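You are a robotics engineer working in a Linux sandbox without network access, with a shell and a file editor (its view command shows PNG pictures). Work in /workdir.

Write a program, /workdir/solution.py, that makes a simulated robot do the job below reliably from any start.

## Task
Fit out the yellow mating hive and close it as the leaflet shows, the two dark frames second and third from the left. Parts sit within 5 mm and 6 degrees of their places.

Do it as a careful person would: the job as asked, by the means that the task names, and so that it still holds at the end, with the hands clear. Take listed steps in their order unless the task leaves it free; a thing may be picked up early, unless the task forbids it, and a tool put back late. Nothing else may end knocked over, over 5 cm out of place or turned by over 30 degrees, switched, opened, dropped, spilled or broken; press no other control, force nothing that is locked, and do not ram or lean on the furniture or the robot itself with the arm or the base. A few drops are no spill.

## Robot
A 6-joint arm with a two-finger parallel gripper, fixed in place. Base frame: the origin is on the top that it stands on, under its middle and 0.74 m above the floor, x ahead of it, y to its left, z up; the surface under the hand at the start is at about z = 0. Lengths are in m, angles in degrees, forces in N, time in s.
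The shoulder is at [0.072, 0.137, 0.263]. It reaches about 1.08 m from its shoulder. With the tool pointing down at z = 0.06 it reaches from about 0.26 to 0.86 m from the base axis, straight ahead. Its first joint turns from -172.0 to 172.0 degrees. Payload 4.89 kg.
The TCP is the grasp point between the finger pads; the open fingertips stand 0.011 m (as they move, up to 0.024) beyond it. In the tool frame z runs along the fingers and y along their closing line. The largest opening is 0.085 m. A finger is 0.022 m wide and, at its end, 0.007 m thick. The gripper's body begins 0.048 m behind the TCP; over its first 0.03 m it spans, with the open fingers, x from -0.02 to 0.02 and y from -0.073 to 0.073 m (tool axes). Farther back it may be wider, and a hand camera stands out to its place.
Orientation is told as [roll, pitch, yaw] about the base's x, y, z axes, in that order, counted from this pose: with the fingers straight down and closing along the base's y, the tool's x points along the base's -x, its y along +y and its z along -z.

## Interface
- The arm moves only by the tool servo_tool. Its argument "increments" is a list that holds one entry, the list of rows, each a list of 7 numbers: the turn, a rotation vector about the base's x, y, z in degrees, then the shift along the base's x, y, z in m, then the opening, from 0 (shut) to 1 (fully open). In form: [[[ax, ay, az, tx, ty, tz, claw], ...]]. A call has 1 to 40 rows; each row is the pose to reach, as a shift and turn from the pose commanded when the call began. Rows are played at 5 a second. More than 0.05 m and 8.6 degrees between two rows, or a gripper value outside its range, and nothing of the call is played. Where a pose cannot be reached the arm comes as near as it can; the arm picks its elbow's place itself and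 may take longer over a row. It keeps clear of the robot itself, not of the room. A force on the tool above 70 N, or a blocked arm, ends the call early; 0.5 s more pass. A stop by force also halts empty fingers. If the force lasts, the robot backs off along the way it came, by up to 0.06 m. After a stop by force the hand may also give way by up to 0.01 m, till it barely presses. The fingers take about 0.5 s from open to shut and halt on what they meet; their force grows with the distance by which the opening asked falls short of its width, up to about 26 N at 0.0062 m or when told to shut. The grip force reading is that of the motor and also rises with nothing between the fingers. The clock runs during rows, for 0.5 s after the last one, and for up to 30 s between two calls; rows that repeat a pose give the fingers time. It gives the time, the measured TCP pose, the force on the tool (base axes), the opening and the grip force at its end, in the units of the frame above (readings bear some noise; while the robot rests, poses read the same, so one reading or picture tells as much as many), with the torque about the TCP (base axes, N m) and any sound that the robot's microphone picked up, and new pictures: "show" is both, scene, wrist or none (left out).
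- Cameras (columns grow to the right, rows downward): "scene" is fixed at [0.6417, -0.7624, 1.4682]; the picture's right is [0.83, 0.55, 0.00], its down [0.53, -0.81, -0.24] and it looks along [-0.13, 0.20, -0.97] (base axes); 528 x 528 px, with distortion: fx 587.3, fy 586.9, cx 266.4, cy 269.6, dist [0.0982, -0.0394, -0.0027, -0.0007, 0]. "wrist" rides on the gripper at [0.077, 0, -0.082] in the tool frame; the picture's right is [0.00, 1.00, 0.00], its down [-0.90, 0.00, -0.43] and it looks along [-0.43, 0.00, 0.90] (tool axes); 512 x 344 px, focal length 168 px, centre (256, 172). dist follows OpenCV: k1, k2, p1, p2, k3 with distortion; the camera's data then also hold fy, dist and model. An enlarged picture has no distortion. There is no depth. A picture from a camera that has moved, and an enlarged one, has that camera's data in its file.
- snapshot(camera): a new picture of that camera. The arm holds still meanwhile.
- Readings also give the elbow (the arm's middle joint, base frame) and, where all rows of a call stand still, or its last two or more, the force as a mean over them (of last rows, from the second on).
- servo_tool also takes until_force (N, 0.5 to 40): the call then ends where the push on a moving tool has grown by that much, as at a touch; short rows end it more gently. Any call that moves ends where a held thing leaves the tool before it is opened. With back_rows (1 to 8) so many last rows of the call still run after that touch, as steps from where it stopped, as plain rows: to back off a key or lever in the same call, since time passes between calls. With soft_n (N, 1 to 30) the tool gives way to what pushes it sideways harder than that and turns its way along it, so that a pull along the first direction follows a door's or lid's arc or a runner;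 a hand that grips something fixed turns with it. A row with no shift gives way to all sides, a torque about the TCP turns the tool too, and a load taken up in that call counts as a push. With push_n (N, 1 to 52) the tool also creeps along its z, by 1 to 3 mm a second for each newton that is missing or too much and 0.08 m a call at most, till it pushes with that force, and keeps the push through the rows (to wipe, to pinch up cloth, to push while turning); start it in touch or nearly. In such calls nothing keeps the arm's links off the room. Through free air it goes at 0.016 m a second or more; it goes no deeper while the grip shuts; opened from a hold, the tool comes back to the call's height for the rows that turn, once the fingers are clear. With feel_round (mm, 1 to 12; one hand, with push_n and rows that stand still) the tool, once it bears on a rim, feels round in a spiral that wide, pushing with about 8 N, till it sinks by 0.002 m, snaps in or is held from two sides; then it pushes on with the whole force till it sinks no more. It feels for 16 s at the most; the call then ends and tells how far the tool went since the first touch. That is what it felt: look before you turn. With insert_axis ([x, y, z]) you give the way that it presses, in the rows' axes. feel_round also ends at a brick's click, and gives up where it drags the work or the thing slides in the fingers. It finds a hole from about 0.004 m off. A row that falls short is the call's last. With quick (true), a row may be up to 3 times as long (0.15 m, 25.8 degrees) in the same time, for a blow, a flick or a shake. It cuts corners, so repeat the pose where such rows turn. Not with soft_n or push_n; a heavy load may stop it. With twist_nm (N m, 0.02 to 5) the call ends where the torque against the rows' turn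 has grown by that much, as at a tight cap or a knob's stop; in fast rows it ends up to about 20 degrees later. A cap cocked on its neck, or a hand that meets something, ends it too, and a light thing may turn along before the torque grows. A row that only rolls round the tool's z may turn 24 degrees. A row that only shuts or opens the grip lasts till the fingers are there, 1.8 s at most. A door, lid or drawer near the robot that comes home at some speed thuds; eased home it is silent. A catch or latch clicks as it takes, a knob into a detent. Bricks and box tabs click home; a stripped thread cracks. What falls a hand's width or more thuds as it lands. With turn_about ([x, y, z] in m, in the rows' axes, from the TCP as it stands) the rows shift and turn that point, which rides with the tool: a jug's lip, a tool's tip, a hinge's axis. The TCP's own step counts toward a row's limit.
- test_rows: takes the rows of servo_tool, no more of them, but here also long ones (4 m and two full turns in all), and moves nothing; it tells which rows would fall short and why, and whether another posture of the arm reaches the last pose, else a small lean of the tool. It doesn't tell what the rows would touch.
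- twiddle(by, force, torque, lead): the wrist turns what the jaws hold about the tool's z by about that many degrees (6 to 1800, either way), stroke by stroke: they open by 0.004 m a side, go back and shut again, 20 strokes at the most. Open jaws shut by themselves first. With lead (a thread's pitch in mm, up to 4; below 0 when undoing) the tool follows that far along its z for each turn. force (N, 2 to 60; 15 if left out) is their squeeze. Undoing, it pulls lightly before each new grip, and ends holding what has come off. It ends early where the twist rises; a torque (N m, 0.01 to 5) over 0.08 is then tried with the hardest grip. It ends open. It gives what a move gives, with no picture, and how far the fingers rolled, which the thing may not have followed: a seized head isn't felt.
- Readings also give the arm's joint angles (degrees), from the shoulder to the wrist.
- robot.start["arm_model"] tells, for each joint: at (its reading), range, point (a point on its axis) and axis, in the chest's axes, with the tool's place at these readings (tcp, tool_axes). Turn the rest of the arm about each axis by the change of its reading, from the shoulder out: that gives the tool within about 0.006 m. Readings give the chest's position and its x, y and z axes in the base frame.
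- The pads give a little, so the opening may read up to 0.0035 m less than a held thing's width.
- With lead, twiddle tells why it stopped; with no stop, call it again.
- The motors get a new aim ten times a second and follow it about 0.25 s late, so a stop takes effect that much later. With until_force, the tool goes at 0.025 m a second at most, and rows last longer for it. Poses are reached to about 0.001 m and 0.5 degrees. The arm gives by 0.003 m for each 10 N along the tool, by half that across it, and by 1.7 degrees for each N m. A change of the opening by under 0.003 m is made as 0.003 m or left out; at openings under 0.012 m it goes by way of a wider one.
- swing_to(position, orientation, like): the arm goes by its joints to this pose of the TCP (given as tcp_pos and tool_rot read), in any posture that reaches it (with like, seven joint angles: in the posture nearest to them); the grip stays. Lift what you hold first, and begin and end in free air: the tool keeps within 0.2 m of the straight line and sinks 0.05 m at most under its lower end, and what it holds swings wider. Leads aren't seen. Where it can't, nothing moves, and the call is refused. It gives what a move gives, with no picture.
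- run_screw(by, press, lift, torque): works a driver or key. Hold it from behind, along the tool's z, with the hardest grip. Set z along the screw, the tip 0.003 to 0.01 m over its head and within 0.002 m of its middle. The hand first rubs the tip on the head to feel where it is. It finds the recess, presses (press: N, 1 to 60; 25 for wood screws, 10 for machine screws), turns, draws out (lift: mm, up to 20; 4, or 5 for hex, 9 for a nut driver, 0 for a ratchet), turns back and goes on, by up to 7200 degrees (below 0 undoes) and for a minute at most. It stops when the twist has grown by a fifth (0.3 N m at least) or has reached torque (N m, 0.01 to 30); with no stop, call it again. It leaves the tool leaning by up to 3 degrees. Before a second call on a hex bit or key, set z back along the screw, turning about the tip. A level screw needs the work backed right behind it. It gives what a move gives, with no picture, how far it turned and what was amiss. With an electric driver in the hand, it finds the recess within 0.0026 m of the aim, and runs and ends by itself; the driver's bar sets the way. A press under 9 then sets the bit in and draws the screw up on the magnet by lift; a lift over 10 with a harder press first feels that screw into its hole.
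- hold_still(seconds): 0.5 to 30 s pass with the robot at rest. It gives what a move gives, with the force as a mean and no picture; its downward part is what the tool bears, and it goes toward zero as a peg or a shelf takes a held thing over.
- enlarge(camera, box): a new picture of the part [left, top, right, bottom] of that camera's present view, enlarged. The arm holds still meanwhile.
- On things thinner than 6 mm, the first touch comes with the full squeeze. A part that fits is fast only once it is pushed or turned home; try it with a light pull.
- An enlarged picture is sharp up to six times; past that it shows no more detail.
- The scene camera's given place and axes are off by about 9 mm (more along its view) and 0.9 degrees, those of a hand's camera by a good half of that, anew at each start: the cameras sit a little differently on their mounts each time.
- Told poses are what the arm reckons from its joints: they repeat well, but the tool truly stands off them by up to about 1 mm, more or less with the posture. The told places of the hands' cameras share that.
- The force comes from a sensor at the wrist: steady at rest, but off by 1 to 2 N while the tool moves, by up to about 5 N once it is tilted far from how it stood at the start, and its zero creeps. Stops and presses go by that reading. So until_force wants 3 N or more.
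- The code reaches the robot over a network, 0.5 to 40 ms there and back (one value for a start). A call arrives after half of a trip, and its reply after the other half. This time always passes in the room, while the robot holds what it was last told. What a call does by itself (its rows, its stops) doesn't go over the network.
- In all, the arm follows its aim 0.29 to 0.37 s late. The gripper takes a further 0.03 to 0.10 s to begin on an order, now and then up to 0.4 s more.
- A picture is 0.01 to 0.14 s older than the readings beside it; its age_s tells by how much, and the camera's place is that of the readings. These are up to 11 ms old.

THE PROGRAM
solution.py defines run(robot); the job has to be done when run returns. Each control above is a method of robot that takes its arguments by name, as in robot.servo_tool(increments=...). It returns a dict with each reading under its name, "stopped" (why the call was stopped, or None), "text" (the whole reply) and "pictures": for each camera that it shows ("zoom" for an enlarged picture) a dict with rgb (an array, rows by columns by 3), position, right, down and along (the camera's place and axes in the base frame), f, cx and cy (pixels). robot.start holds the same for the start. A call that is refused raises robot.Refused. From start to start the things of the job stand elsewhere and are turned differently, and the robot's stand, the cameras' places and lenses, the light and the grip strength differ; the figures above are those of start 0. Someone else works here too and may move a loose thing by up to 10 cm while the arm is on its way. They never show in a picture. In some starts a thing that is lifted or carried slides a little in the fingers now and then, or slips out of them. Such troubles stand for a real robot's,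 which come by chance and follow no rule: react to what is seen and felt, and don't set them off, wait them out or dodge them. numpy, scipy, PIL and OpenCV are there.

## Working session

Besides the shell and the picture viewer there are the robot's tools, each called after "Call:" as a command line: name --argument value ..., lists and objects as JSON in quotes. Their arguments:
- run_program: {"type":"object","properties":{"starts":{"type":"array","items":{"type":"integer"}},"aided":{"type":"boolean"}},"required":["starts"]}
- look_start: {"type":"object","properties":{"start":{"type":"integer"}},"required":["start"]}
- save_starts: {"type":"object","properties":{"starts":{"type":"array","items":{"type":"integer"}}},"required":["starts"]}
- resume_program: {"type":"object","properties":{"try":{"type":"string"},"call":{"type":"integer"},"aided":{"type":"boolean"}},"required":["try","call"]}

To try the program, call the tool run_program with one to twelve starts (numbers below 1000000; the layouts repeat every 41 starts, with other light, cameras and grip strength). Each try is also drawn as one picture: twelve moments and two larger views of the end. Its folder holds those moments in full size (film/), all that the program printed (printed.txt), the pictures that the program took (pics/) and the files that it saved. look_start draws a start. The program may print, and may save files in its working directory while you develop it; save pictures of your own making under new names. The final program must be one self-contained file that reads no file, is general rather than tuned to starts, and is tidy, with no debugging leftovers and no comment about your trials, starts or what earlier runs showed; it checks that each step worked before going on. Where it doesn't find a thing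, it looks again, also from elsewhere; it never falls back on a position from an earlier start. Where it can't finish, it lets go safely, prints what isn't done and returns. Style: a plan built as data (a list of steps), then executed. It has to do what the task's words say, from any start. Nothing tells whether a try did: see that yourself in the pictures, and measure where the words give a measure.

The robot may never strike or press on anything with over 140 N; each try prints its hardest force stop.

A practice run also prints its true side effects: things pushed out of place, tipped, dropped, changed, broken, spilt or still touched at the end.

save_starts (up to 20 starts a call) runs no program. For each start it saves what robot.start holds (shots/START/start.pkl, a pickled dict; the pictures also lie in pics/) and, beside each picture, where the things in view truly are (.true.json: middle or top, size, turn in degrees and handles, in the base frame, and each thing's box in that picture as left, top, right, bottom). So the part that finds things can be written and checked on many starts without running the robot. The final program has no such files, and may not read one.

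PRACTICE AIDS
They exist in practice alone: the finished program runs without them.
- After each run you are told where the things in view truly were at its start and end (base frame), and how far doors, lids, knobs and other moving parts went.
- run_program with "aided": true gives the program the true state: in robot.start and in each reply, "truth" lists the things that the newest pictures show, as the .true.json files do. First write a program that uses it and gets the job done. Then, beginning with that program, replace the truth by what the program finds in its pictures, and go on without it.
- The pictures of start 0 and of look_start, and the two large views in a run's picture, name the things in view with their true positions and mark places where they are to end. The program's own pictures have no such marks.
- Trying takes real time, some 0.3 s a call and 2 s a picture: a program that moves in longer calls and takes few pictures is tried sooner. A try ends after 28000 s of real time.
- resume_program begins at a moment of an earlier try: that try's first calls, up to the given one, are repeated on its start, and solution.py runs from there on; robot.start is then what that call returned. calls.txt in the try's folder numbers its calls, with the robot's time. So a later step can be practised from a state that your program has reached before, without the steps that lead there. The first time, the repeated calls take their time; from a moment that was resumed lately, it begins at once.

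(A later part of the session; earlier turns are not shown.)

```bash
cd /workdir && cat inner.py && python inner.py runs/073_start24071 runs/073_start25189 runs/073_start26293 runs/073_start27407 runs/073_start28513 runs/073_start29629
```

```text
# inner.py RUN... : the hive's inside before the crown board, and the crown board before the roof
import sys,glob,os,cv2,numpy as np
rows=[]
for r in sys.argv[1:]:
    P=sorted((int(os.path.basename(f).split('_')[0]),f) for f in glob.glob(f'runs/{r}/pics/*.png') if 'scene' not in f)
    pairs=[i+1 for i in range(len(P)-1) if P[i+1][0]==P[i][0]+1]
    def pale(i):
        h=cv2.cvtColor(cv2.imread(P[i][1]),cv2.COLOR_BGR2HSV)[10:160,200:312]
        return ((h[...,0]>13)&(h[...,0]<26)&(h[...,1]>55)&(h[...,1]<160)&(h[...,2]>120)).mean()
    k=next((n for n,i in enumerate(pairs) if n>=10 and pale(i-1)>0.75),None) or next(n for n,i in enumerate(pairs) if n>=10 and pale(i-1)>0.55)
    ims=[]
    for i in (pairs[k-1],pairs[k-1]+1,pairs[k],pairs[-1]):
        im=cv2.resize(cv2.imread(P[i][1]),(448,301),interpolation=cv2.INTER_AREA); cv2.putText(im,f'{r[4:]} #{P[i][0]}',(4,16),0,0.55,(255,0,255),2); ims.append(im)
    rows.append(np.hstack(ims))
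cv2.imwrite('tmp/a.png',np.vstack(rows))Traceback (most recent call last):
  File "/workdir/inner.py", line 10, in <module>
    k=next((n for n,i in enumerate(pairs) if n>=10 and pale(i-1)>0.75),None) or next(n for n,i in enumerate(pairs) if n>=10 and pale(i-1)>0.55)
                                                                                ~~~~^^^^^^^^^^^^^^^^^^^^^^^^^^^^^^^^^^^^^^^^^^^^^^^^^^^^^^^^^^^
StopIteration
```

```bash
cd /workdir && python inner.py 073_start24071 073_start25189 073_start26293 073_start27407 073_start28513 073_start29629
```

```text
(no output)
```

View /workdir/tmp/a.png

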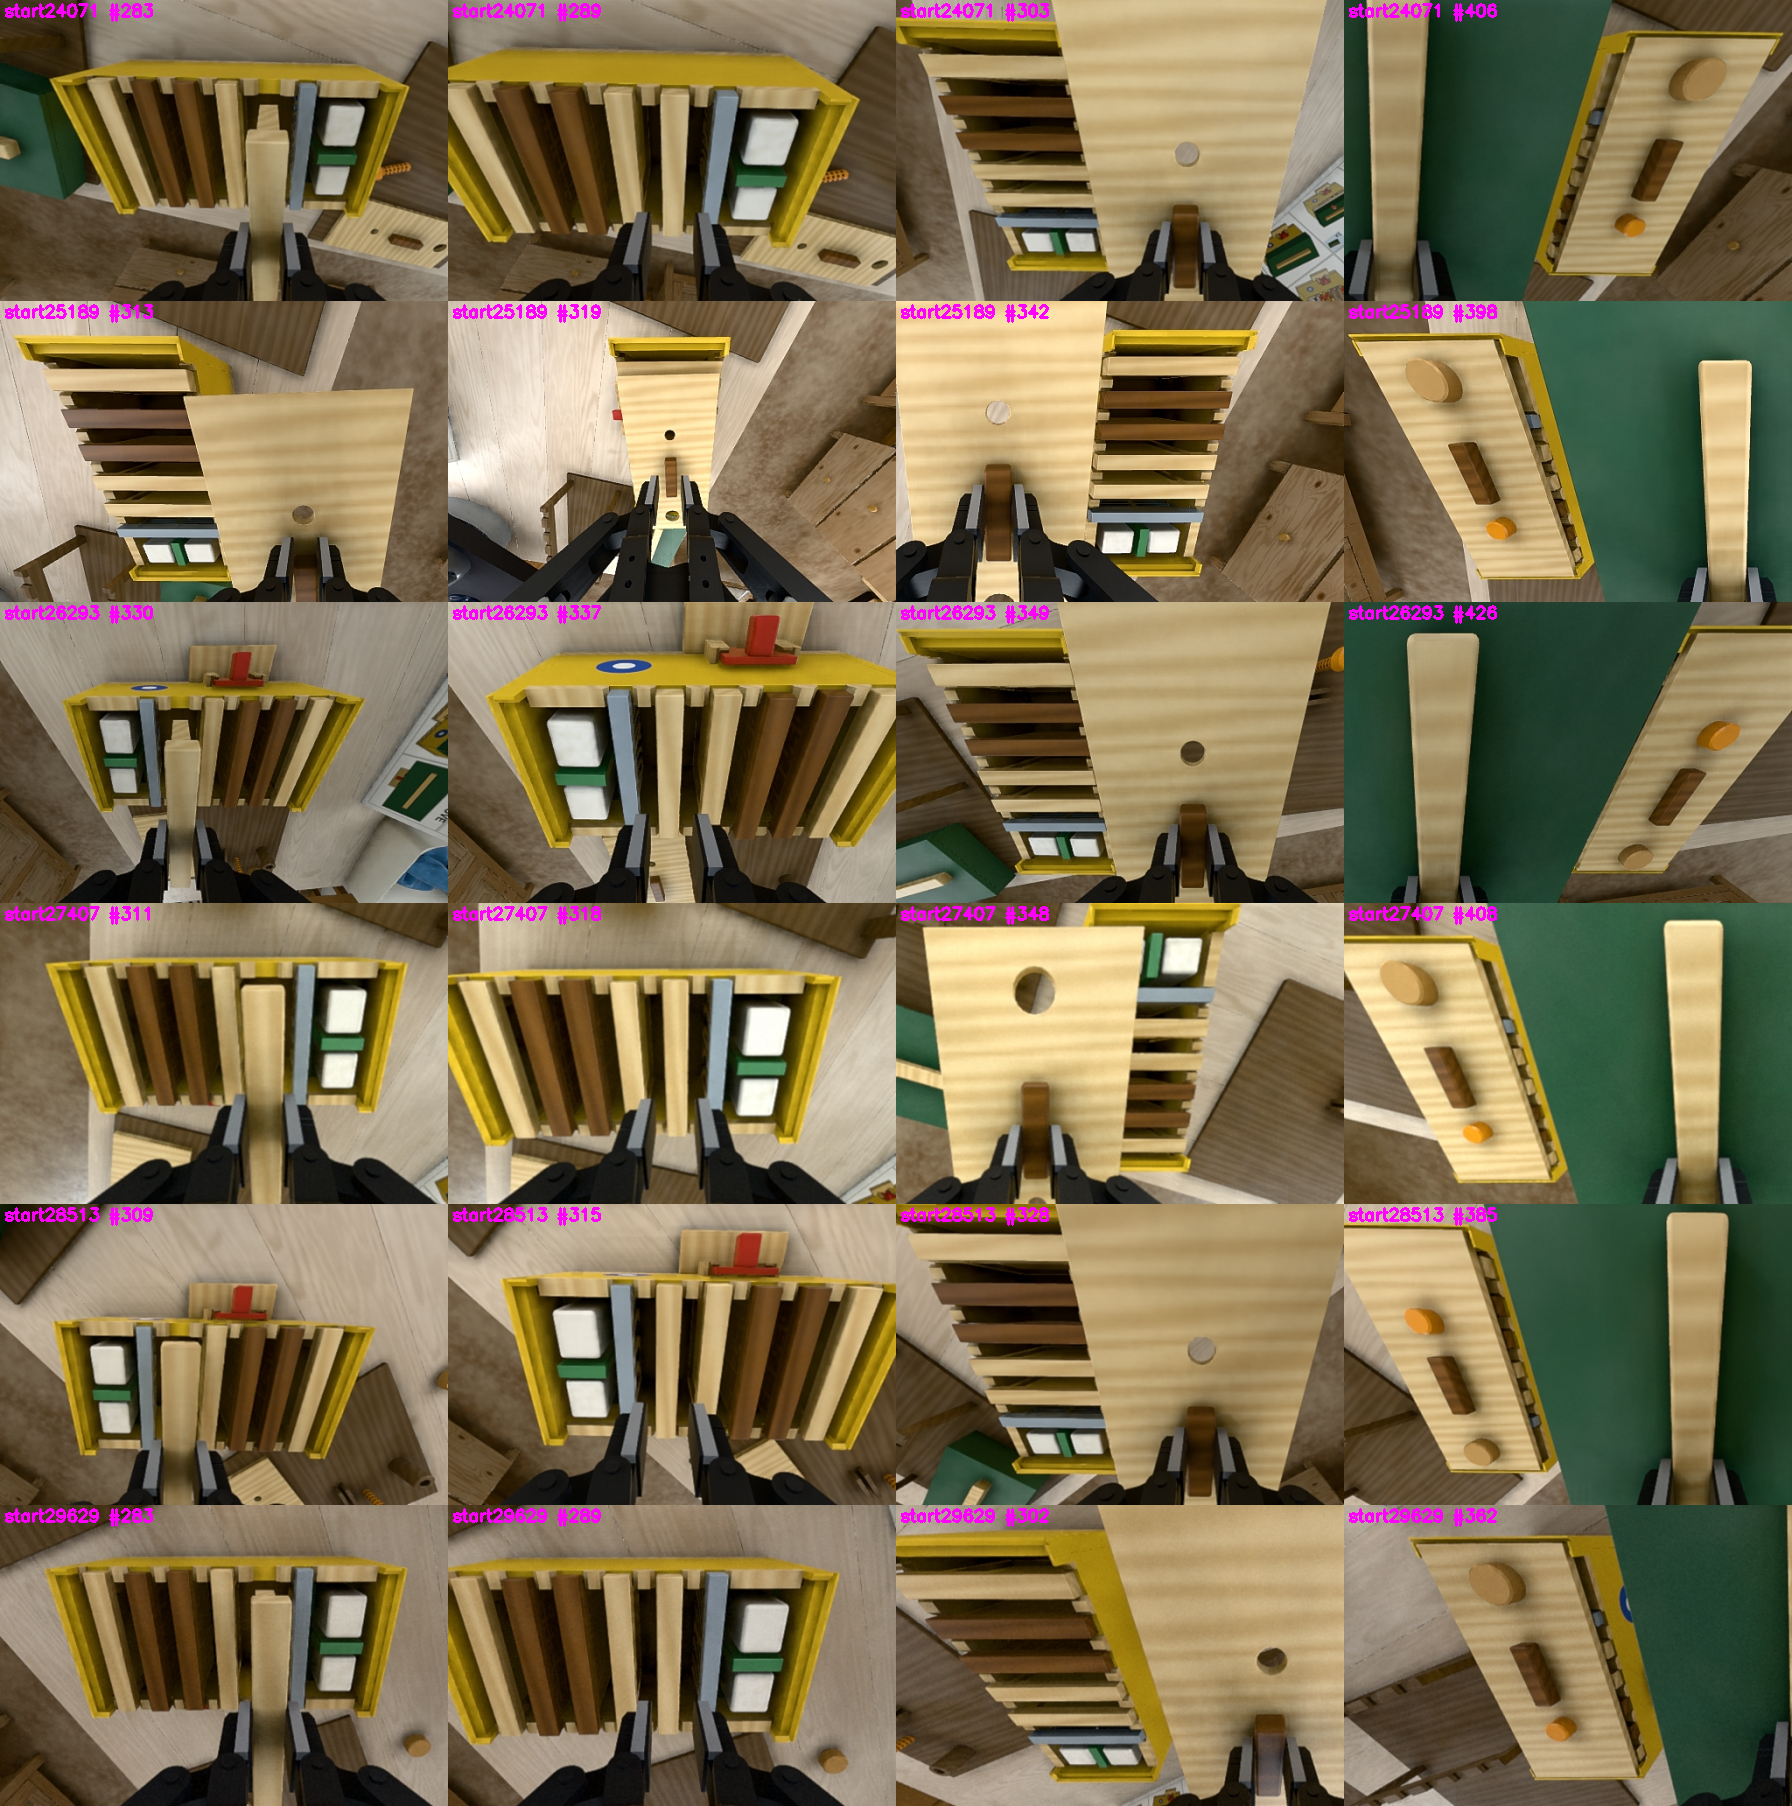

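Call:
run_program --starts '[30733,31847,32957,34061,35171,36293]' --aided false

```text
start 30733: the program ran to its end; ended at 804 s after 314 calls; force stops 0; side effects: none; picture: runs/074_start30733/film.png
truly, at the start (base frame, m): mating hive body middle [0.612, 0.039, 0.059], turned 145.0 degrees; pale wax frame middle [0.261, -0.217, 0.06], turned 47.0 degrees; dark comb frame middle [0.383, -0.085, 0.06], turned 47.0 degrees; dark comb frame middle [0.292, -0.184, 0.06], turned 47.0 degrees; pale wax frame middle [0.353, -0.118, 0.06], turned 47.0 degrees; pale wax frame middle [0.413, -0.052, 0.06], turned 47.0 degrees; bee candy block middle [0.829, 0.321, 0.053], turned -39.0 degrees; bee candy block middle [0.706, 0.313, 0.053], turned -159.0 degrees; entrance slide middle [0.855, 0.281, 0.032], turned 39.0 degrees; hive feeder middle [0.689, 0.24, 0.056], turned 39.0 degrees; queen excluder middle [0.322, -0.151, 0.057], turned 47.0 degrees; crown board middle [0.917, 0.184, 0.019], turned -156.0 degrees; queen cage middle [0.78, 0.399, 0.037], turned -156.0 degrees; feed hole cork middle [0.832, 0.404, 0.019], turned -47.0 degrees; hive roof middle [0.444, -0.266, 0.039], turned 46.0 degrees; frame board middle [0.403, -0.196, 0.049], turned 47.0 degrees
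truly, at the end (base frame, m): mating hive body middle [0.611, 0.039, 0.059], turned 145.0 degrees; entrance slide middle [0.674, 0.067, 0.038], turned 145.0 degrees; hive roof middle [0.602, 0.023, 0.131], turned 145.0 degrees
The hive is fitted out and closed.

start 31847: the program ran to its end; ended at 907 s after 361 calls; force stops 0; side effects: none; picture: runs/074_start31847/film.png
truly, at the start (base frame, m): mating hive body middle [0.634, -0.054, 0.059], turned -53.0 degrees; pale wax frame middle [0.268, -0.278, 0.06], turned 48.0 degrees; dark comb frame middle [0.388, -0.144, 0.06], turned 48.0 degrees; dark comb frame middle [0.298, -0.245, 0.06], turned 48.0 degrees; pale wax frame middle [0.358, -0.177, 0.06], turned 48.0 degrees; pale wax frame middle [0.417, -0.11, 0.06], turned 48.0 degrees; bee candy block middle [0.771, 0.186, 0.053], turned -179.0 degrees; bee candy block middle [0.785, 0.116, 0.053], turned 67.0 degrees; entrance slide middle [0.868, 0.221, 0.032], turned 45.0 degrees; hive feeder middle [0.707, 0.163, 0.056], turned 45.0 degrees; queen excluder middle [0.328, -0.211, 0.057], turned 48.0 degrees; crown board middle [0.914, 0.111, 0.019], turned 45.0 degrees; queen cage middle [0.825, 0.289, 0.037], turned 68.0 degrees; feed hole cork middle [0.628, 0.229, 0.011], turned 39.0 degrees; hive roof middle [0.418, -0.398, 0.038], turned 55.0 degrees; blue t-shirt middle [0.588, 0.622, 0.037], its own corners (two of the hem, then the upper outer ends) [[0.63, 0.643, 0.005], [0.595, 0.601, 0.005], [0.532, 0.539, 0.005], [0.584, 0.691, 0.005]], the middle of its top edge [0.566, 0.602, 0.061], 19% lying open
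truly, at the end (base frame, m): mating hive body middle [0.634, -0.055, 0.059], turned -54.0 degrees; entrance slide middle [0.566, -0.062, 0.038], turned -54.0 degrees; hive roof middle [0.651, -0.043, 0.131], turned 126.0 degrees
Trying again: the roof did not come up.
The hive is fitted out and closed.

start 32957: the program ran to its end; ended at 952 s after 373 calls; force stops 0; side effects: none; picture: runs/074_start32957/film.png
truly, at the start (base frame, m): mating hive body middle [0.565, 0.035, 0.059], turned 139.0 degrees; pale wax frame middle [0.257, -0.291, 0.06], turned 45.0 degrees; dark comb frame middle [0.384, -0.162, 0.06], turned 45.0 degrees; dark comb frame middle [0.289, -0.259, 0.06], turned 45.0 degrees; pale wax frame middle [0.352, -0.195, 0.06], turned 45.0 degrees; pale wax frame middle [0.415, -0.13, 0.06], turned 45.0 degrees; bee candy block middle [0.756, 0.232, 0.053], turned -105.0 degrees; bee candy block middle [0.825, 0.144, 0.053], turned 8.0 degrees; entrance slide middle [0.903, 0.251, 0.014], turned -117.0 degrees; hive feeder middle [0.72, 0.146, 0.056], turned 48.0 degrees; queen excluder middle [0.321, -0.227, 0.057], turned 45.0 degrees; crown board middle [0.93, 0.106, 0.019], turned 48.0 degrees; queen cage middle [0.822, 0.247, 0.037], turned 43.0 degrees; feed hole cork middle [0.764, 0.4, 0.011], turned -67.0 degrees; hive roof middle [0.509, -0.304, 0.038], turned 46.0 degrees; mating hive leaflet middle [0.297, 0.257, 0.133], turned 48.0 degrees
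truly, at the end (base frame, m): mating hive body middle [0.564, 0.036, 0.059], turned 139.0 degrees; entrance slide middle [0.629, 0.058, 0.039], turned 139.0 degrees; hive roof middle [0.552, 0.022, 0.131], turned 139.0 degrees
The hive is fitted out and closed.

start 34061: the program ran to its end; ended at 853 s after 343 calls; force stops 0; side effects: none; picture: runs/074_start34061/film.png
truly, at the start (base frame, m): mating hive body middle [0.634, -0.054, 0.059], turned -53.0 degrees; pale wax frame middle [0.268, -0.278, 0.06], turned 48.0 degrees; dark comb frame middle [0.388, -0.143, 0.06], turned 48.0 degrees; dark comb frame middle [0.298, -0.244, 0.06], turned 48.0 degrees; pale wax frame middle [0.358, -0.177, 0.06], turned 48.0 degrees; pale wax frame middle [0.418, -0.11, 0.06], turned 48.0 degrees; bee candy block middle [0.771, 0.186, 0.053], turned -179.0 degrees; bee candy block middle [0.785, 0.116, 0.053], turned 67.0 degrees; entrance slide middle [0.868, 0.221, 0.032], turned 45.0 degrees; hive feeder middle [0.707, 0.163, 0.056], turned 45.0 degrees; queen excluder middle [0.328, -0.211, 0.057], turned 48.0 degrees; crown board middle [0.914, 0.111, 0.019], turned 45.0 degrees; queen cage middle [0.825, 0.29, 0.037], turned 68.0 degrees; feed hole cork middle [0.628, 0.229, 0.011], turned 40.0 degrees; hive roof middle [0.418, -0.398, 0.038], turned 55.0 degrees; mating hive leaflet middle [0.293, 0.256, 0.133], turned 54.0 degrees
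truly, at the end (base frame, m): mating hive body middle [0.636, -0.056, 0.059], turned -54.0 degrees; entrance slide middle [0.567, -0.063, 0.038], turned -54.0 degrees; hive roof middle [0.649, -0.046, 0.131], turned 126.0 degrees
The hive is fitted out and closed.

start 35171: the program ran to its end; ended at 918 s after 365 calls; force stops 0; side effects: none; picture: runs/074_start35171/film.png
truly, at the start (base frame, m): mating hive body middle [0.565, 0.035, 0.059], turned 139.0 degrees; pale wax frame middle [0.257, -0.291, 0.06], turned 45.0 degrees; dark comb frame middle [0.384, -0.162, 0.06], turned 45.0 degrees; dark comb frame middle [0.289, -0.259, 0.06], turned 45.0 degrees; pale wax frame middle [0.352, -0.195, 0.06], turned 45.0 degrees; pale wax frame middle [0.415, -0.13, 0.06], turned 45.0 degrees; bee candy block middle [0.756, 0.232, 0.053], turned -105.0 degrees; bee candy block middle [0.825, 0.144, 0.053], turned 8.0 degrees; entrance slide middle [0.903, 0.251, 0.014], turned -117.0 degrees; hive feeder middle [0.72, 0.146, 0.056], turned 48.0 degrees; queen excluder middle [0.321, -0.227, 0.057], turned 45.0 degrees; crown board middle [0.93, 0.106, 0.019], turned 48.0 degrees; queen cage middle [0.822, 0.247, 0.037], turned 43.0 degrees; feed hole cork middle [0.764, 0.4, 0.011], turned -67.0 degrees; hive roof middle [0.509, -0.304, 0.038], turned 46.0 degrees; mating hive leaflet middle [0.297, 0.257, 0.133], turned 48.0 degrees
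truly, at the end (base frame, m): mating hive body middle [0.565, 0.035, 0.059], turned 138.0 degrees; entrance slide middle [0.631, 0.056, 0.038], turned 138.0 degrees; hive roof middle [0.553, 0.02, 0.131], turned 138.0 degrees
The hive is fitted out and closed.

start 36293: the program ran to its end; ended at 970 s after 395 calls; force stops 0; side effects: none; picture: runs/074_start36293/film.png
truly, at the start (base frame, m): mating hive body middle [0.478, -0.341, 0.059], turned 0.0 degrees; pale wax frame middle [0.033, -0.33, 0.06], turned 0.0 degrees; dark comb frame middle [0.213, -0.33, 0.06], turned 0.0 degrees; dark comb frame middle [0.078, -0.33, 0.06], turned 0.0 degrees; pale wax frame middle [0.168, -0.33, 0.06], turned 0.0 degrees; pale wax frame middle [0.258, -0.33, 0.06], turned 0.0 degrees; bee candy block middle [0.753, -0.422, 0.053], turned -172.0 degrees; bee candy block middle [0.754, -0.301, 0.053], turned 34.0 degrees; entrance slide middle [0.796, -0.379, 0.024], turned -9.0 degrees; hive feeder middle [0.67, -0.369, 0.056], turned 161.0 degrees; queen excluder middle [0.123, -0.33, 0.057], turned 0.0 degrees; crown board middle [0.775, -0.518, 0.019], turned 0.0 degrees; queen cage middle [0.81, -0.3, 0.039], turned 0.0 degrees; feed hole cork middle [0.974, -0.343, 0.011], turned -54.0 degrees; hive roof middle [0.239, -0.511, 0.039], turned 1.0 degrees; mating hive leaflet middle [0.414, 0.042, 0.133], turned 1.0 degrees
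truly, at the end (base frame, m): mating hive body middle [0.48, -0.341, 0.059], turned 0.0 degrees; entrance slide middle [0.445, -0.4, 0.038], turned 0.0 degrees; hive roof middle [0.478, -0.321, 0.131], turned -1.0 degrees
The hive is fitted out and closed.
```

```bash
cd /workdir && python inner.py 074_start30733 074_start31847 074_start32957 074_start34061 074_start35171 074_start36293; for s in 24071 25189 26293 27407 28513 29629 30733 31847 32957 34061 35171 36293; do echo -n "$((s%41)) "; done
```

```text
4 15 12 19 18 27 24 31 34 31 34 8 
```

View /workdir/tmp/a.png

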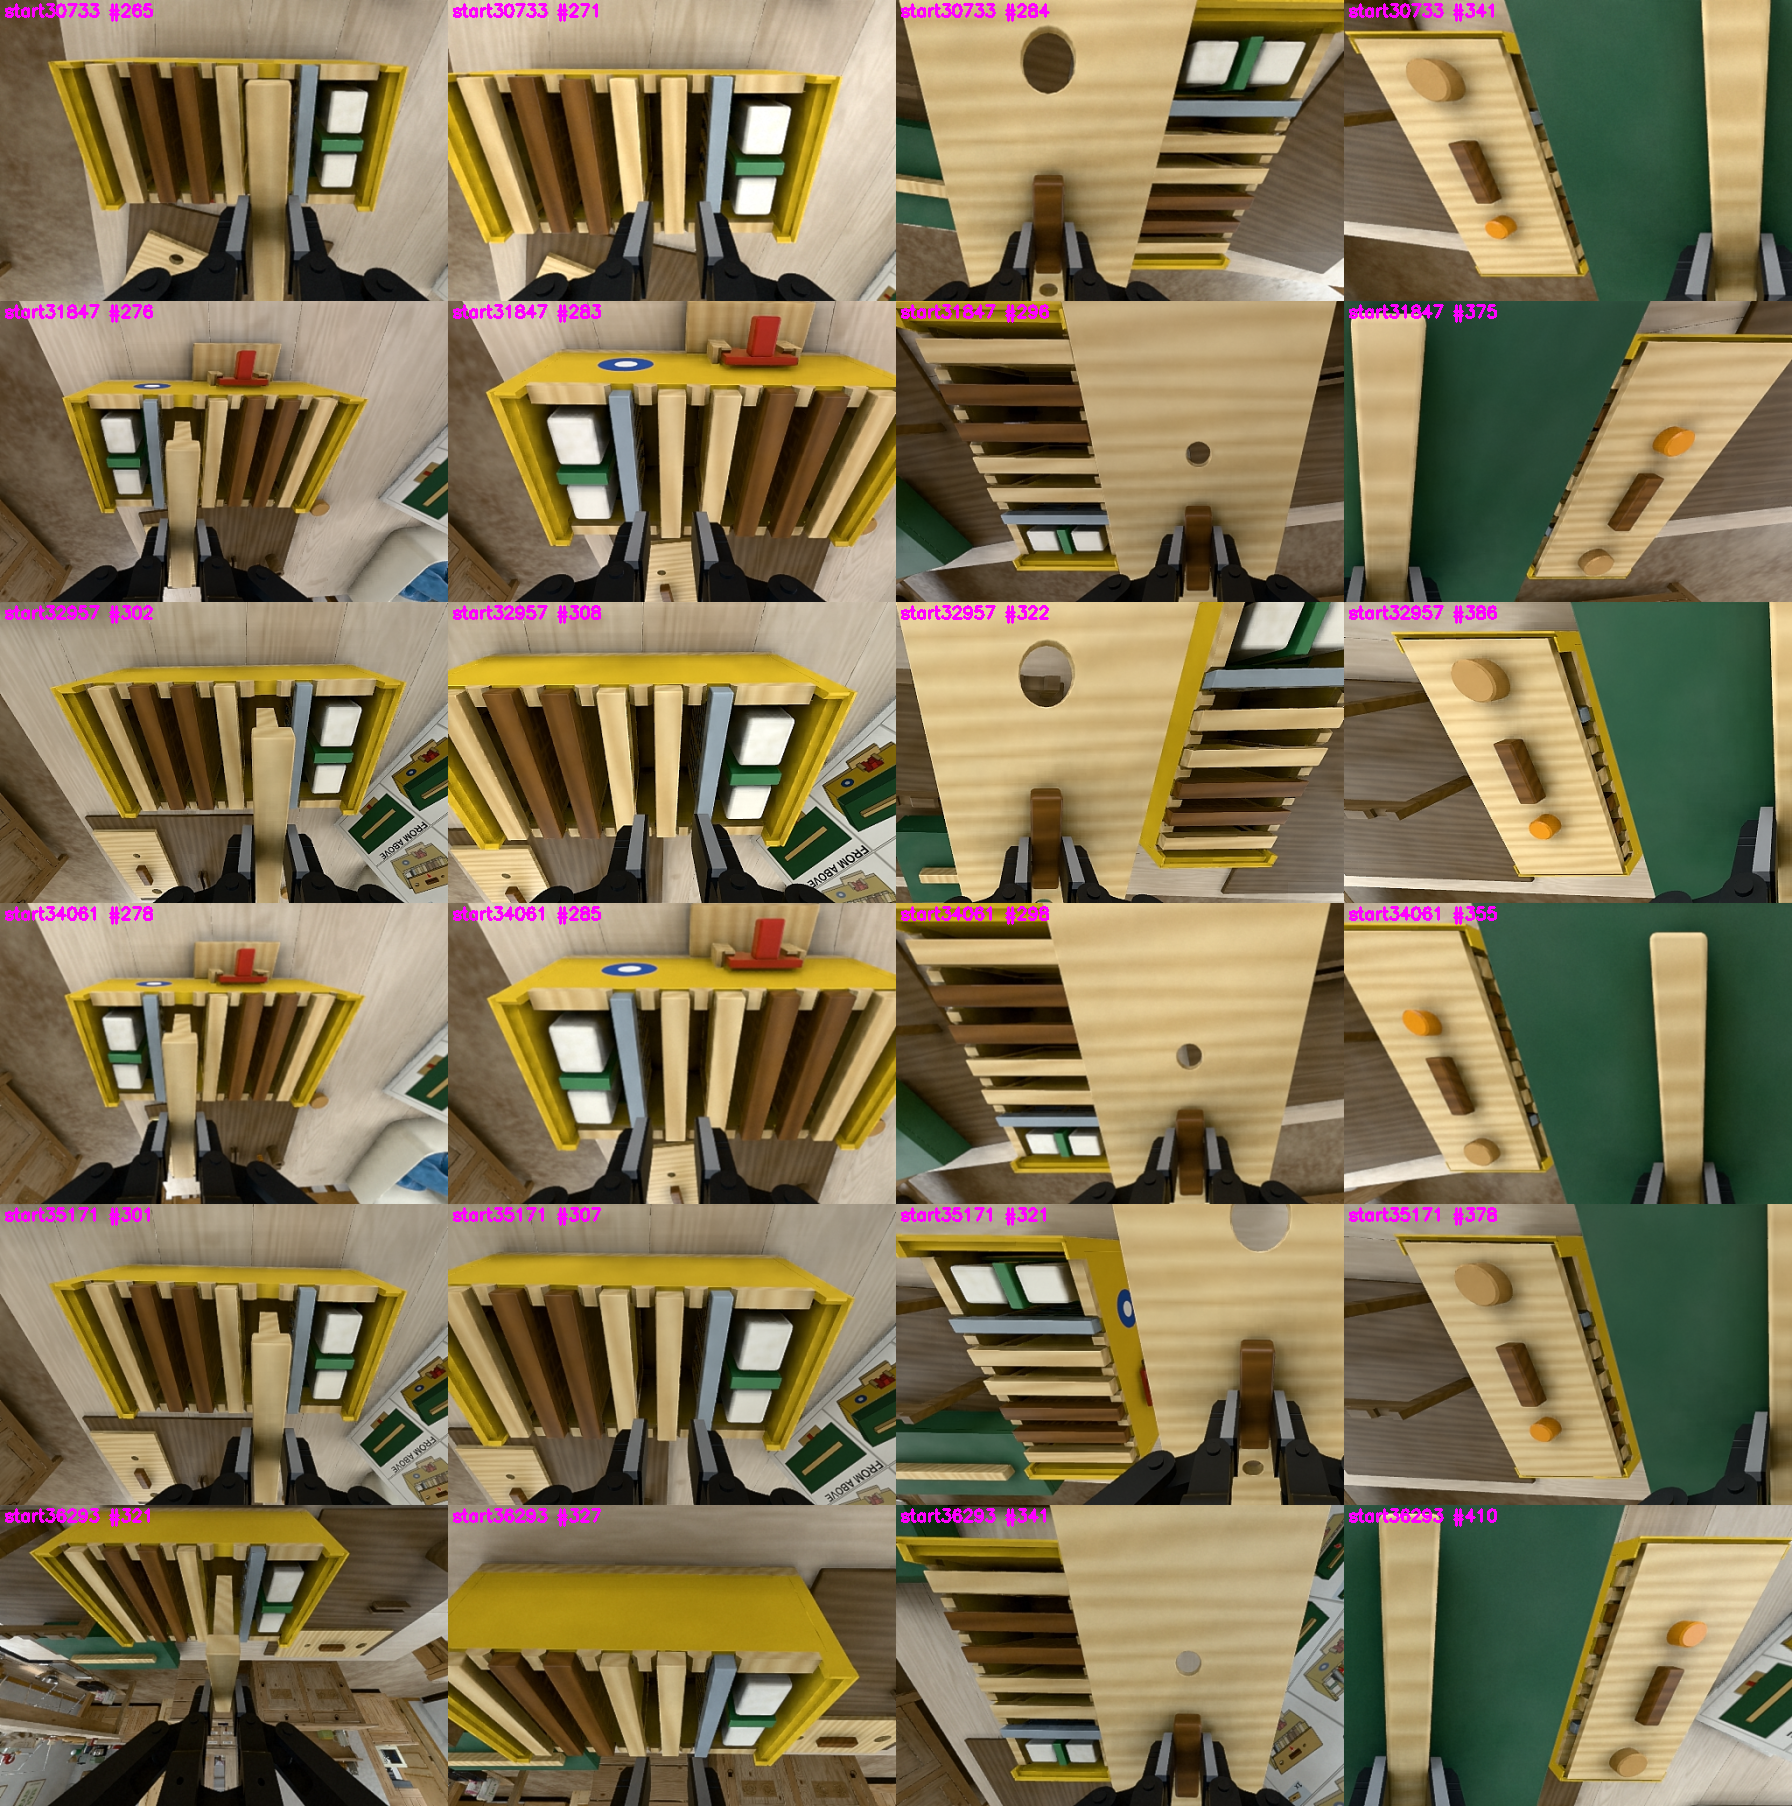

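```bash
cd /workdir && for r in 073_start26293 073_start27407 074_start31847; do echo "== $r"; cat runs/$r/printed.txt; ls runs/$r; grep -n -i -E "left the tool|thud|blocked" runs/$r/calls.txt | cut -c1-260; done; echo; for r in runs/073_* runs/074_*; do echo -n "$r "; grep -c -i thud $r/calls.txt; done; head -5 runs/074_start31847/calls.txt | cut -c1-300
```

```text
== 073_start26293
Trying again: the candy block did not come up.
Trying again: the arm was stopped on its way (stopped in row 32: the held thing left the tool; the commanded pose is now the measured one).
The hive is fitted out and closed.
calls.txt
film
film.png
pics
printed.txt
solution.py
== 073_start27407
Trying again: the arm was stopped on its way (stopped in row 5: the held thing left the tool; the commanded pose is now the measured one).
The hive is fitted out and closed.
calls.txt
film
film.png
pics
printed.txt
solution.py
== 074_start31847
Trying again: the roof did not come up.
The hive is fitted out and closed.
calls.txt
film
film.png
pics
printed.txt
solution.py

runs/073_start24071 0
runs/073_start25189 0
runs/073_start26293 0
runs/073_start27407 0
runs/073_start28513 0
runs/073_start29629 0
runs/074_start30733 0
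runs/074_start31847 0
runs/074_start32957 0
runs/074_start34061 0
runs/074_start35171 0
runs/074_start36293 0
1 3.1 s servo_tool
2 7.6 s servo_tool
3 7.6 s snapshot
4 11.8 s servo_tool
5 11.8 s snapshot
```

View /workdir/runs/073_start26293/film.png

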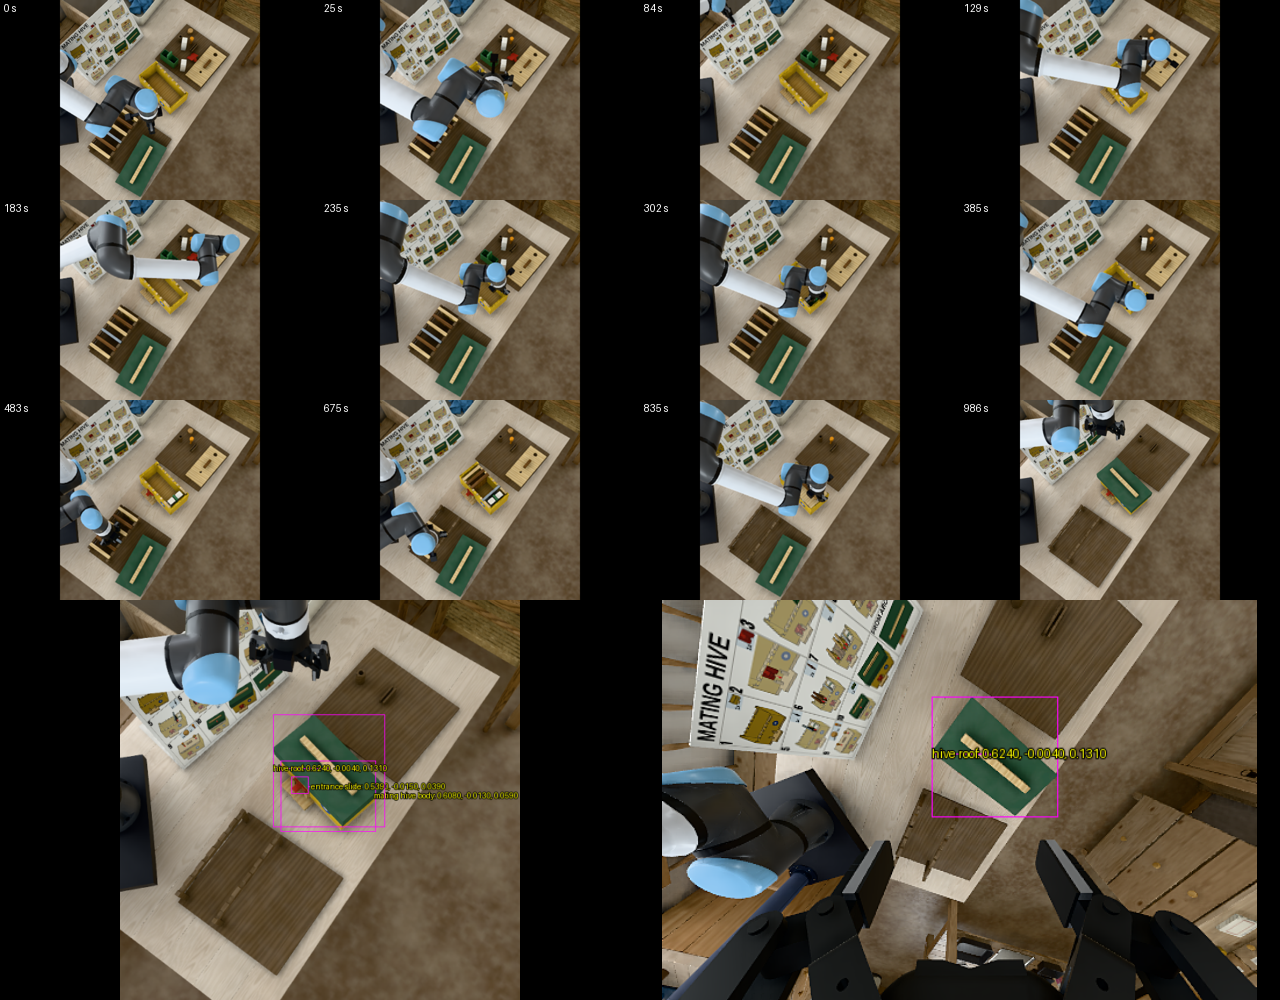

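```bash
cd /workdir && cat exp/log.py; echo ------; cat exp/topple.py; ls exp; cat ev.sh ev2.sh rel.sh lg.sh | head -60
```

```text
# ---- dev tail: logging
import pickle as _pk, time as _tm, traceback as _tb
_KN={'mating hive body':'hive','pale wax frame':'pale frame','dark comb frame':'dark frame','bee candy block':'candy block','entrance slide':'entrance slide','hive feeder':'feeder','queen excluder':'excluder','crown board':'crown board','queen cage':'queen cage','feed hole cork':'cork','hive roof':'roof','mating hive leaflet':'leaflet'}
class _D: n=0; t=0.0; truth={}; views=[]; states=[]; t0=_tm.time(); f=None; bench=None; gains=None; resume=None; stop=None; last=None; cap=4000
def _log(*a):
    print('%4d %5.0f %5.0f'%(_D.n,_D.t,_tm.time()-_D.t0),*a,file=_D.f,flush=True)
def _f(a,k=1,p=1): return '['+' '.join(('%.'+str(p)+'f')%(x*k) for x in np.ravel(a))+']'
def _note_truth(r):
    new={}
    for t in r.get('truth') or []:
        if t['name'] in _KN and 'centre' in t: new.setdefault(_KN[t['name']],[]).append(t)
    if r.get('pictures') or _D.n==0:
        for n,ts in new.items():
            old=[o for o in _D.truth.get(n,[]) if all(np.linalg.norm(np.subtract(o['centre'],t['centre']))>0.01 for t in ts)]
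            for t in ts:
                t['n']=_D.n; b=_D.bench
                if b and _D.truth.get(n) and not (b.load and b.load.name==n):
                    o=min(_D.truth[n],key=lambda o:np.linalg.norm(np.subtract(o['centre'],t['centre']))); d=np.subtract(t['centre'],o['centre'])
                    if np.linalg.norm(d)>0.004 and _D.last!=n: _log(' MOVED',n,_f(d,1e3,0),'yaw',o.get('yaw'),t.get('yaw'),'tilt',t.get('tilt'),'since',o['n'])
            _D.truth[n]=(ts+old)[:KINDS[n].count+(KINDS[n].count>1)]
def _err(thing,pose=None):
    pose=thing.pose if pose is None else pose
    ts=_D.truth.get(thing.name)
    if not ts or pose is None: return ''
    m=apply(pose,thing.shape.middle); t=min(ts,key=lambda t:np.linalg.norm(m-t['centre']))
    per=360/thing.kind.turns
    dy=(heading(pose[:3,0])-t.get('yaw',np.nan)+per/2)%per-per/2
    return 'err%s%s dyaw %.1f tilt %.1f/%.1f'%('' if t['n']>=_D.n-1 else '(old)',_f(m-t['centre'],1e3),dy if thing.kind.turns<3 else 0,angle_between(pose[:3,2],(0,0,1)),t.get('tilt',np.nan))
class _Robot:
    def __init__(s,r): s.r=r; s.start=r.start; s.Refused=r.Refused; _note_truth(r.start)
    def __getattr__(s,name):
        def call(**k):
            _D.n+=1
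            if _tm.time()-_D.t0>_D.cap: raise RuntimeError('dev time cap')
            r=getattr(s.r,name)(**k); _D.t=r.get('time',_D.t); _note_truth(r)
            if name=='servo_tool':
                rows=np.array(k['increments'][0]); g={a:b for a,b in k.items() if a!='increments'}
                odd=[l for l in r['text'].split('\n') if not l.startswith('stopped') and any(w in l.lower() for w in ('sound','heard','leant','short','left the','slid','thud','click'))]
                _log('   servo',len(rows),_f(rows[-1,3:6],1e3,0),g or '','z %.1f'%(r['tcp_pos'][2]*1e3),'F',_f(r['ft_force']),'w %.1f g %.0f'%(r['grip_width']*1e3,r['grasp_force']),'STOP '+str(r['stopped']) if r.get('stopped') else '',*odd)
            return r
        return call
def _wrap(name,after=None,before=None,owner=None):
    old=getattr(owner,name) if owner else globals()[name]
    def new(*a,**k):
        if before: before(*a,**k)
        t=_tm.time(); r=old(*a,**k)
        if after: after(r,_tm.time()-t,*a,**k)
        return r
    if owner: setattr(owner,name,new)
    else: globals()[name]=new
def _state(b):
    return dict(n=_D.n,things=[(t.name,t.pose,t.seat) for t in b.things],homes=[t.home for t in b.things],called=[b.things.index(t) for t in b.called],corr=b.camera.correction.copy(),gains=_D.gains,home=b.leaflet_home,opening=b.arm.opening,
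                load=b.things.index(b.load) if b.load else None,load_pose=b.load_pose,load_width=b.load_width,tool=b.arm.pose,joints=b.arm.joints,width=b.arm.width,focal=b.camera.focal)
def _pic(v,dt,b,*a,**k):
    v.id=len(_D.views)
    _D.views.append(dict(png=cv2.imencode('.png',v.rgb)[1],f=v.focal,centre=v.centre,mount=v.mount,state=_state(b),truth={n:list(t) for n,t in _D.truth.items()}))
    _log('  pic',v.id,'zoom %.1f'%(v.focal/b.camera.focal),'eye',_f(v.mount[:3,3],1e3,0))
_wrap('picture',_pic,owner=Bench)
_wrap('make_palette',lambda r,dt,g:setattr(_D,'gains',g))
_Q=[]
_wrap('judge',lambda r,dt,*a,**k:_Q.append(r.quality))
_wrap('recognise',lambda r,dt,b,t,views,*a,**k:_log(' recognise',t.name,[v.id for v in views],r,'q',_f(_Q[:1]+sorted(_Q[1:])[::-1][:3],1,2),_f(t.middle,1e3,0) if t.pose is not None else None,_err(t),'%.0fs'%dt),lambda *a,**k:_Q.clear())
_F=[]
_wrap('fit',lambda r,dt,*a,**k:_F.append(r.quality))
_wrap('study_load',lambda r,dt,b,views:_log(' load',b.load.name,[v.id for v in views],'q',_f(_F[:1]+sorted(_F[1:])[::-1][:1],1,2),'moved',_f(apply(b.load_pose,b.load.shape.middle)-apply(_D.lp,b.load.shape.middle),1e3),_f(rotation_between(_D.lp,b.load_pose)),_err(b.load,b.arm.pose@b.load_pose)),lambda b,v:(_F.clear(),setattr(_D,'lp',b.load_pose)))
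_wrap('calibrate',lambda r,dt,b,*v:_log(' calibrate',_f(b.camera.correction[:3],1e3),_f(np.degrees(b.camera.correction[3:]),1,2),_err(b.hive)))
def _tr(r,dt,b,t,spot):
    if r[1] is None: return _log(' transfer none','%.0fs'%dt)
    c,tr=r; sl=lambda T:angle_between(T[:3,2],(0,0,-1))
    _log(' transfer',c.name,'to',tr.spot.base and tr.spot.base.name,'final' if tr.spot.way is spot.way else 'REST','cost %.1f lean %d,%d width %.1f open %.1f rise %d drop %d'%(tr.cost,sl(c.pose@tr.grip.pose),sl(tr.spot.goal@tr.grip.pose),tr.grip.width*1e3,tr.opening*1e3,tr.rise*1e3,tr.drop*1e3),'grip',_f(tr.grip.pose[:3,3],1e3),'%.0fs'%dt)
_wrap('next_transfer',_tr)
_wrap('take',None,lambda b,t,*a:setattr(_D,'last',t.name))
for _n in ('take','set_down','line_up','let_go','recover','locate','carry_leaflet','look_hive_over'):
    _wrap(_n,None,lambda b,*a,_n=_n,**k:_log(' >',_n,getattr(a[0],'name','') if a else ''))
_wrap('sits_well',lambda r,dt,b,t,tol:_log(' sits_well',t.name,r,'q',_f(_Q[-1:],1,2),'off',_f(t.error(t.spot.goal)[0],1e3),'%.1f'%t.error(t.spot.goal)[1],_err(t)))
_ti=Trouble.__init__
Trouble.__init__=lambda s,*a:(_ti(s,*a),_log(' TROUBLE',*a) if 'does not stay' not in a[0] else None)[0]
def run(robot):
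    _D.f=open('log.txt','w'); robot=_Robot(robot); first=0
    if _D.resume:
        S=_pk.loads(_D.resume); robot.start=dict(robot.start,pictures=dict(wrist=dict(rgb=np.zeros((344,512,3)),f=S['focal']))); _D.n=S['n']; first=S['step']
    b=_D.bench=Bench(robot)
    if _D.resume:
        for t,(n,p,s) in zip(b.things,S['things']): t.pose,t.seat=p,s
        for t,h in zip(b.things,S['homes']): t.home=h
        for i,st in zip(S['called'],[s for s in PLAN if s[1].__name__=='install']): b.things[i].spot=Spot(b.first(st[3]),*st[4:]); b.called.append(b.things[i])
        b.redraw_hive()
        b.camera.correction=S['corr']; b.camera.palette=make_palette(S['gains']); b.leaflet_home=S['home']; b.arm.opening=S['opening']
    def marked(i,st):
        def act(b,*a):
            if _D.stop is not None and i>=_D.stop and i<len(PLAN): raise Trouble('dev stop')
            _D.states.append(dict(_state(b),step=i)); _log('STEP',i,st[0]); globals()[st[1].__name__](b,*a)
        return (st[0],act,*st[2:])
    try:
        done=execute(b,[marked(i,s) for i,s in enumerate(PLAN)][first:])
        if execute(b,[marked(i+len(PLAN),s) for i,s in enumerate(TIDY_UP)]) and done: print('ALL DONE')
    except Exception: print(_tb.format_exc()[-900:])
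    finally:
        _pk.dump((_D.views,_D.states),open('log.pkl','wb')); print('calls',_D.n,'pics',len(_D.views),'robot s %.0f real s %.0f'%(_D.t,_tm.time()-_D.t0))
------
# ---- dev tail: topple hanging parts where they cannot be gripped
_D.cap=2400
_wrap('drag_way',lambda r,dt,b,t:_log(' drag_way',t.name,r and (_f(r[0][:3,3],1e3,0),_f(r[1][:2,3],1e3,0)),'%.0fs'%dt))
_wrap('drag_clear',lambda r,dt,b,t:_log(' dragged to',_f(t.middle,1e3,0)))
PLAN[:]=PLAN[:4]+[PLAN[9],PLAN[10],PLAN[12]]
_install0=install
def _stage(b,t,spot,rng):
    bodies=b.bodies(t); room=Room(bodies); n=0
    for k in range(6000):
        p=apply(b.hive.pose,(rng.uniform(-.26,.26),rng.uniform(-.2,.2),0))[:2]; yaw=rng.uniform(0,360)
        S=shift(*p)@turn('z',yaw); L=S@turn('y',90); T=S@turn('y',16)
        h=ground_heights(bodies,apply(L,t.shape.corners)[:,:2]).max()
        if h>0.014 or not on_table(bodies,p): continue
        L=shift(z=h+0.004-lowest(t.shape,L))@L; T=shift(z=ground_heights(bodies,apply(T,t.shape.corners)[:,:2]).max()+0.001-lowest(t.shape,T))@T
        if not 0.003<gap(t.shape,L,HIVE,b.hive.pose)<0.012 or room.gap_to(t.shape,L,table=False)<0.003 or lowest(t.shape,T)>0.02: continue
        L=shift(z=-0.003)@L
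        if any(pick_cost(b,room,t.shape,L,g,0.11)[0]<10 for g in t.kind.grips if points_down(L,g) and joints_for(L@g.pose) is not None): continue
        n+=1
        tr=best_transfer(b,t,t.pose,[Spot(None,T,[(0,0,40)],2)])
        if tr: _log(' STAGE',k,n,_f(apply(L,t.shape.middle),1e3,0)); return tr,L
    return None,None
def install(b,name,base,*place):
    rng=np.random.default_rng(int(abs(b.hive.pose[0,3])*1e7)%100000+len(b.called))
    t=next(x for x in b.loose() if x.name==name); t.spot=Spot(b.first(base),*place)
    locate(b,t); tr,L=_stage(b,t,t.spot,rng); n=_D.n; t0=_tm.time()
    b.called.append(t)
    try:
        if tr:
            try: take(b,t,tr); set_down(b,tr); t.pose=L
            except Trouble as e: print('staging failed',e); recover(b)
        fit_in(b); r='ok'
    except Trouble as e: r='FAILED '+str(e); b.called.remove(t); recover(b)
    _log(' RESULT',name,bool(tr),r,'calls',_D.n-n,'%.0fs'%(_tm.time()-t0)); print(name,bool(tr),r)
base.py
corkout.py
drop.py
drop2.py
drop3.py
e1.py
e2.py
e3.py
e4.py
e5.py
e6.py
flat.py
fold.py
land.py
log.py
probe.py
probe36.py
rel.py
s1.py
selfcol.py
topple.py
# ev.sh RUN...: the events of runs
for r in "$@"; do echo "== $r"; grep -E 'MOVED|TROUBLE|heard|leant|short|False|REST|left the|STOP [^s]|above 70|blocked' runs/$r/log.txt | sed -e 's/  */ /g' -e 's/STOP stopped in row \([0-9]*\): the force on the tool changed.*got/TOUCH\1/' -e 's/; the commanded pose is now the measured one//'| cut -c1-170 | head -${N:-14}; grep -E ' load ' runs/$r/log.txt | awk '{for(i=1;i<=NF;i++) if($i=="moved"){x=$(i+1);sub(/\[/,"",x);z=$(i+3);sub(/\]/,"",z); if(x*x+z*z>9) print}}' | sed 's/  */ /g' | cut -c1-170; done
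# ev2.sh RUN: drops, transfers, troubles
for r in "$@"; do echo "== $r"; grep -E 'DROP|RESULT|TROUBLE|transfer|heard|sits_well' runs/$r/log.txt | awk '/DROP/{f=1} f' | grep -v 'dropped on purpose' | sed -e 's/  */ /g' -e 's/servo.*heard/heard/' -e 's/ width/ w/; s/ open [0-9.]* rise [0-9]*//' | cut -d' ' -f2,5- | cut -c1-130 | head -${N:-24}; done
sed "s/__SEQ__/$1/" exp/rel.py > solution.py
# lg.sh RUN FROMSTEP TOSTEP : condensed log
awk -v a=$2 -v b=$3 '/ STEP /{s=$5} s>=a && s<=b' runs/$1/log.txt | grep -v -e '  pic ' -e ' > ' | grep -v -E 'servo [0-9]+ \[[^]]*\]  z [0-9.]+ F \[[^]]*\] w [0-9.]+ g 0 $' | sed -e 's/STOP stopped in row \([0-9]*\): the force on the tool changed.*got/TOUCH\1/' -e "s/{'until_force': \([0-9.]*\)}/u\1/" -e 's/  */ /g' | cut -c1-190
```

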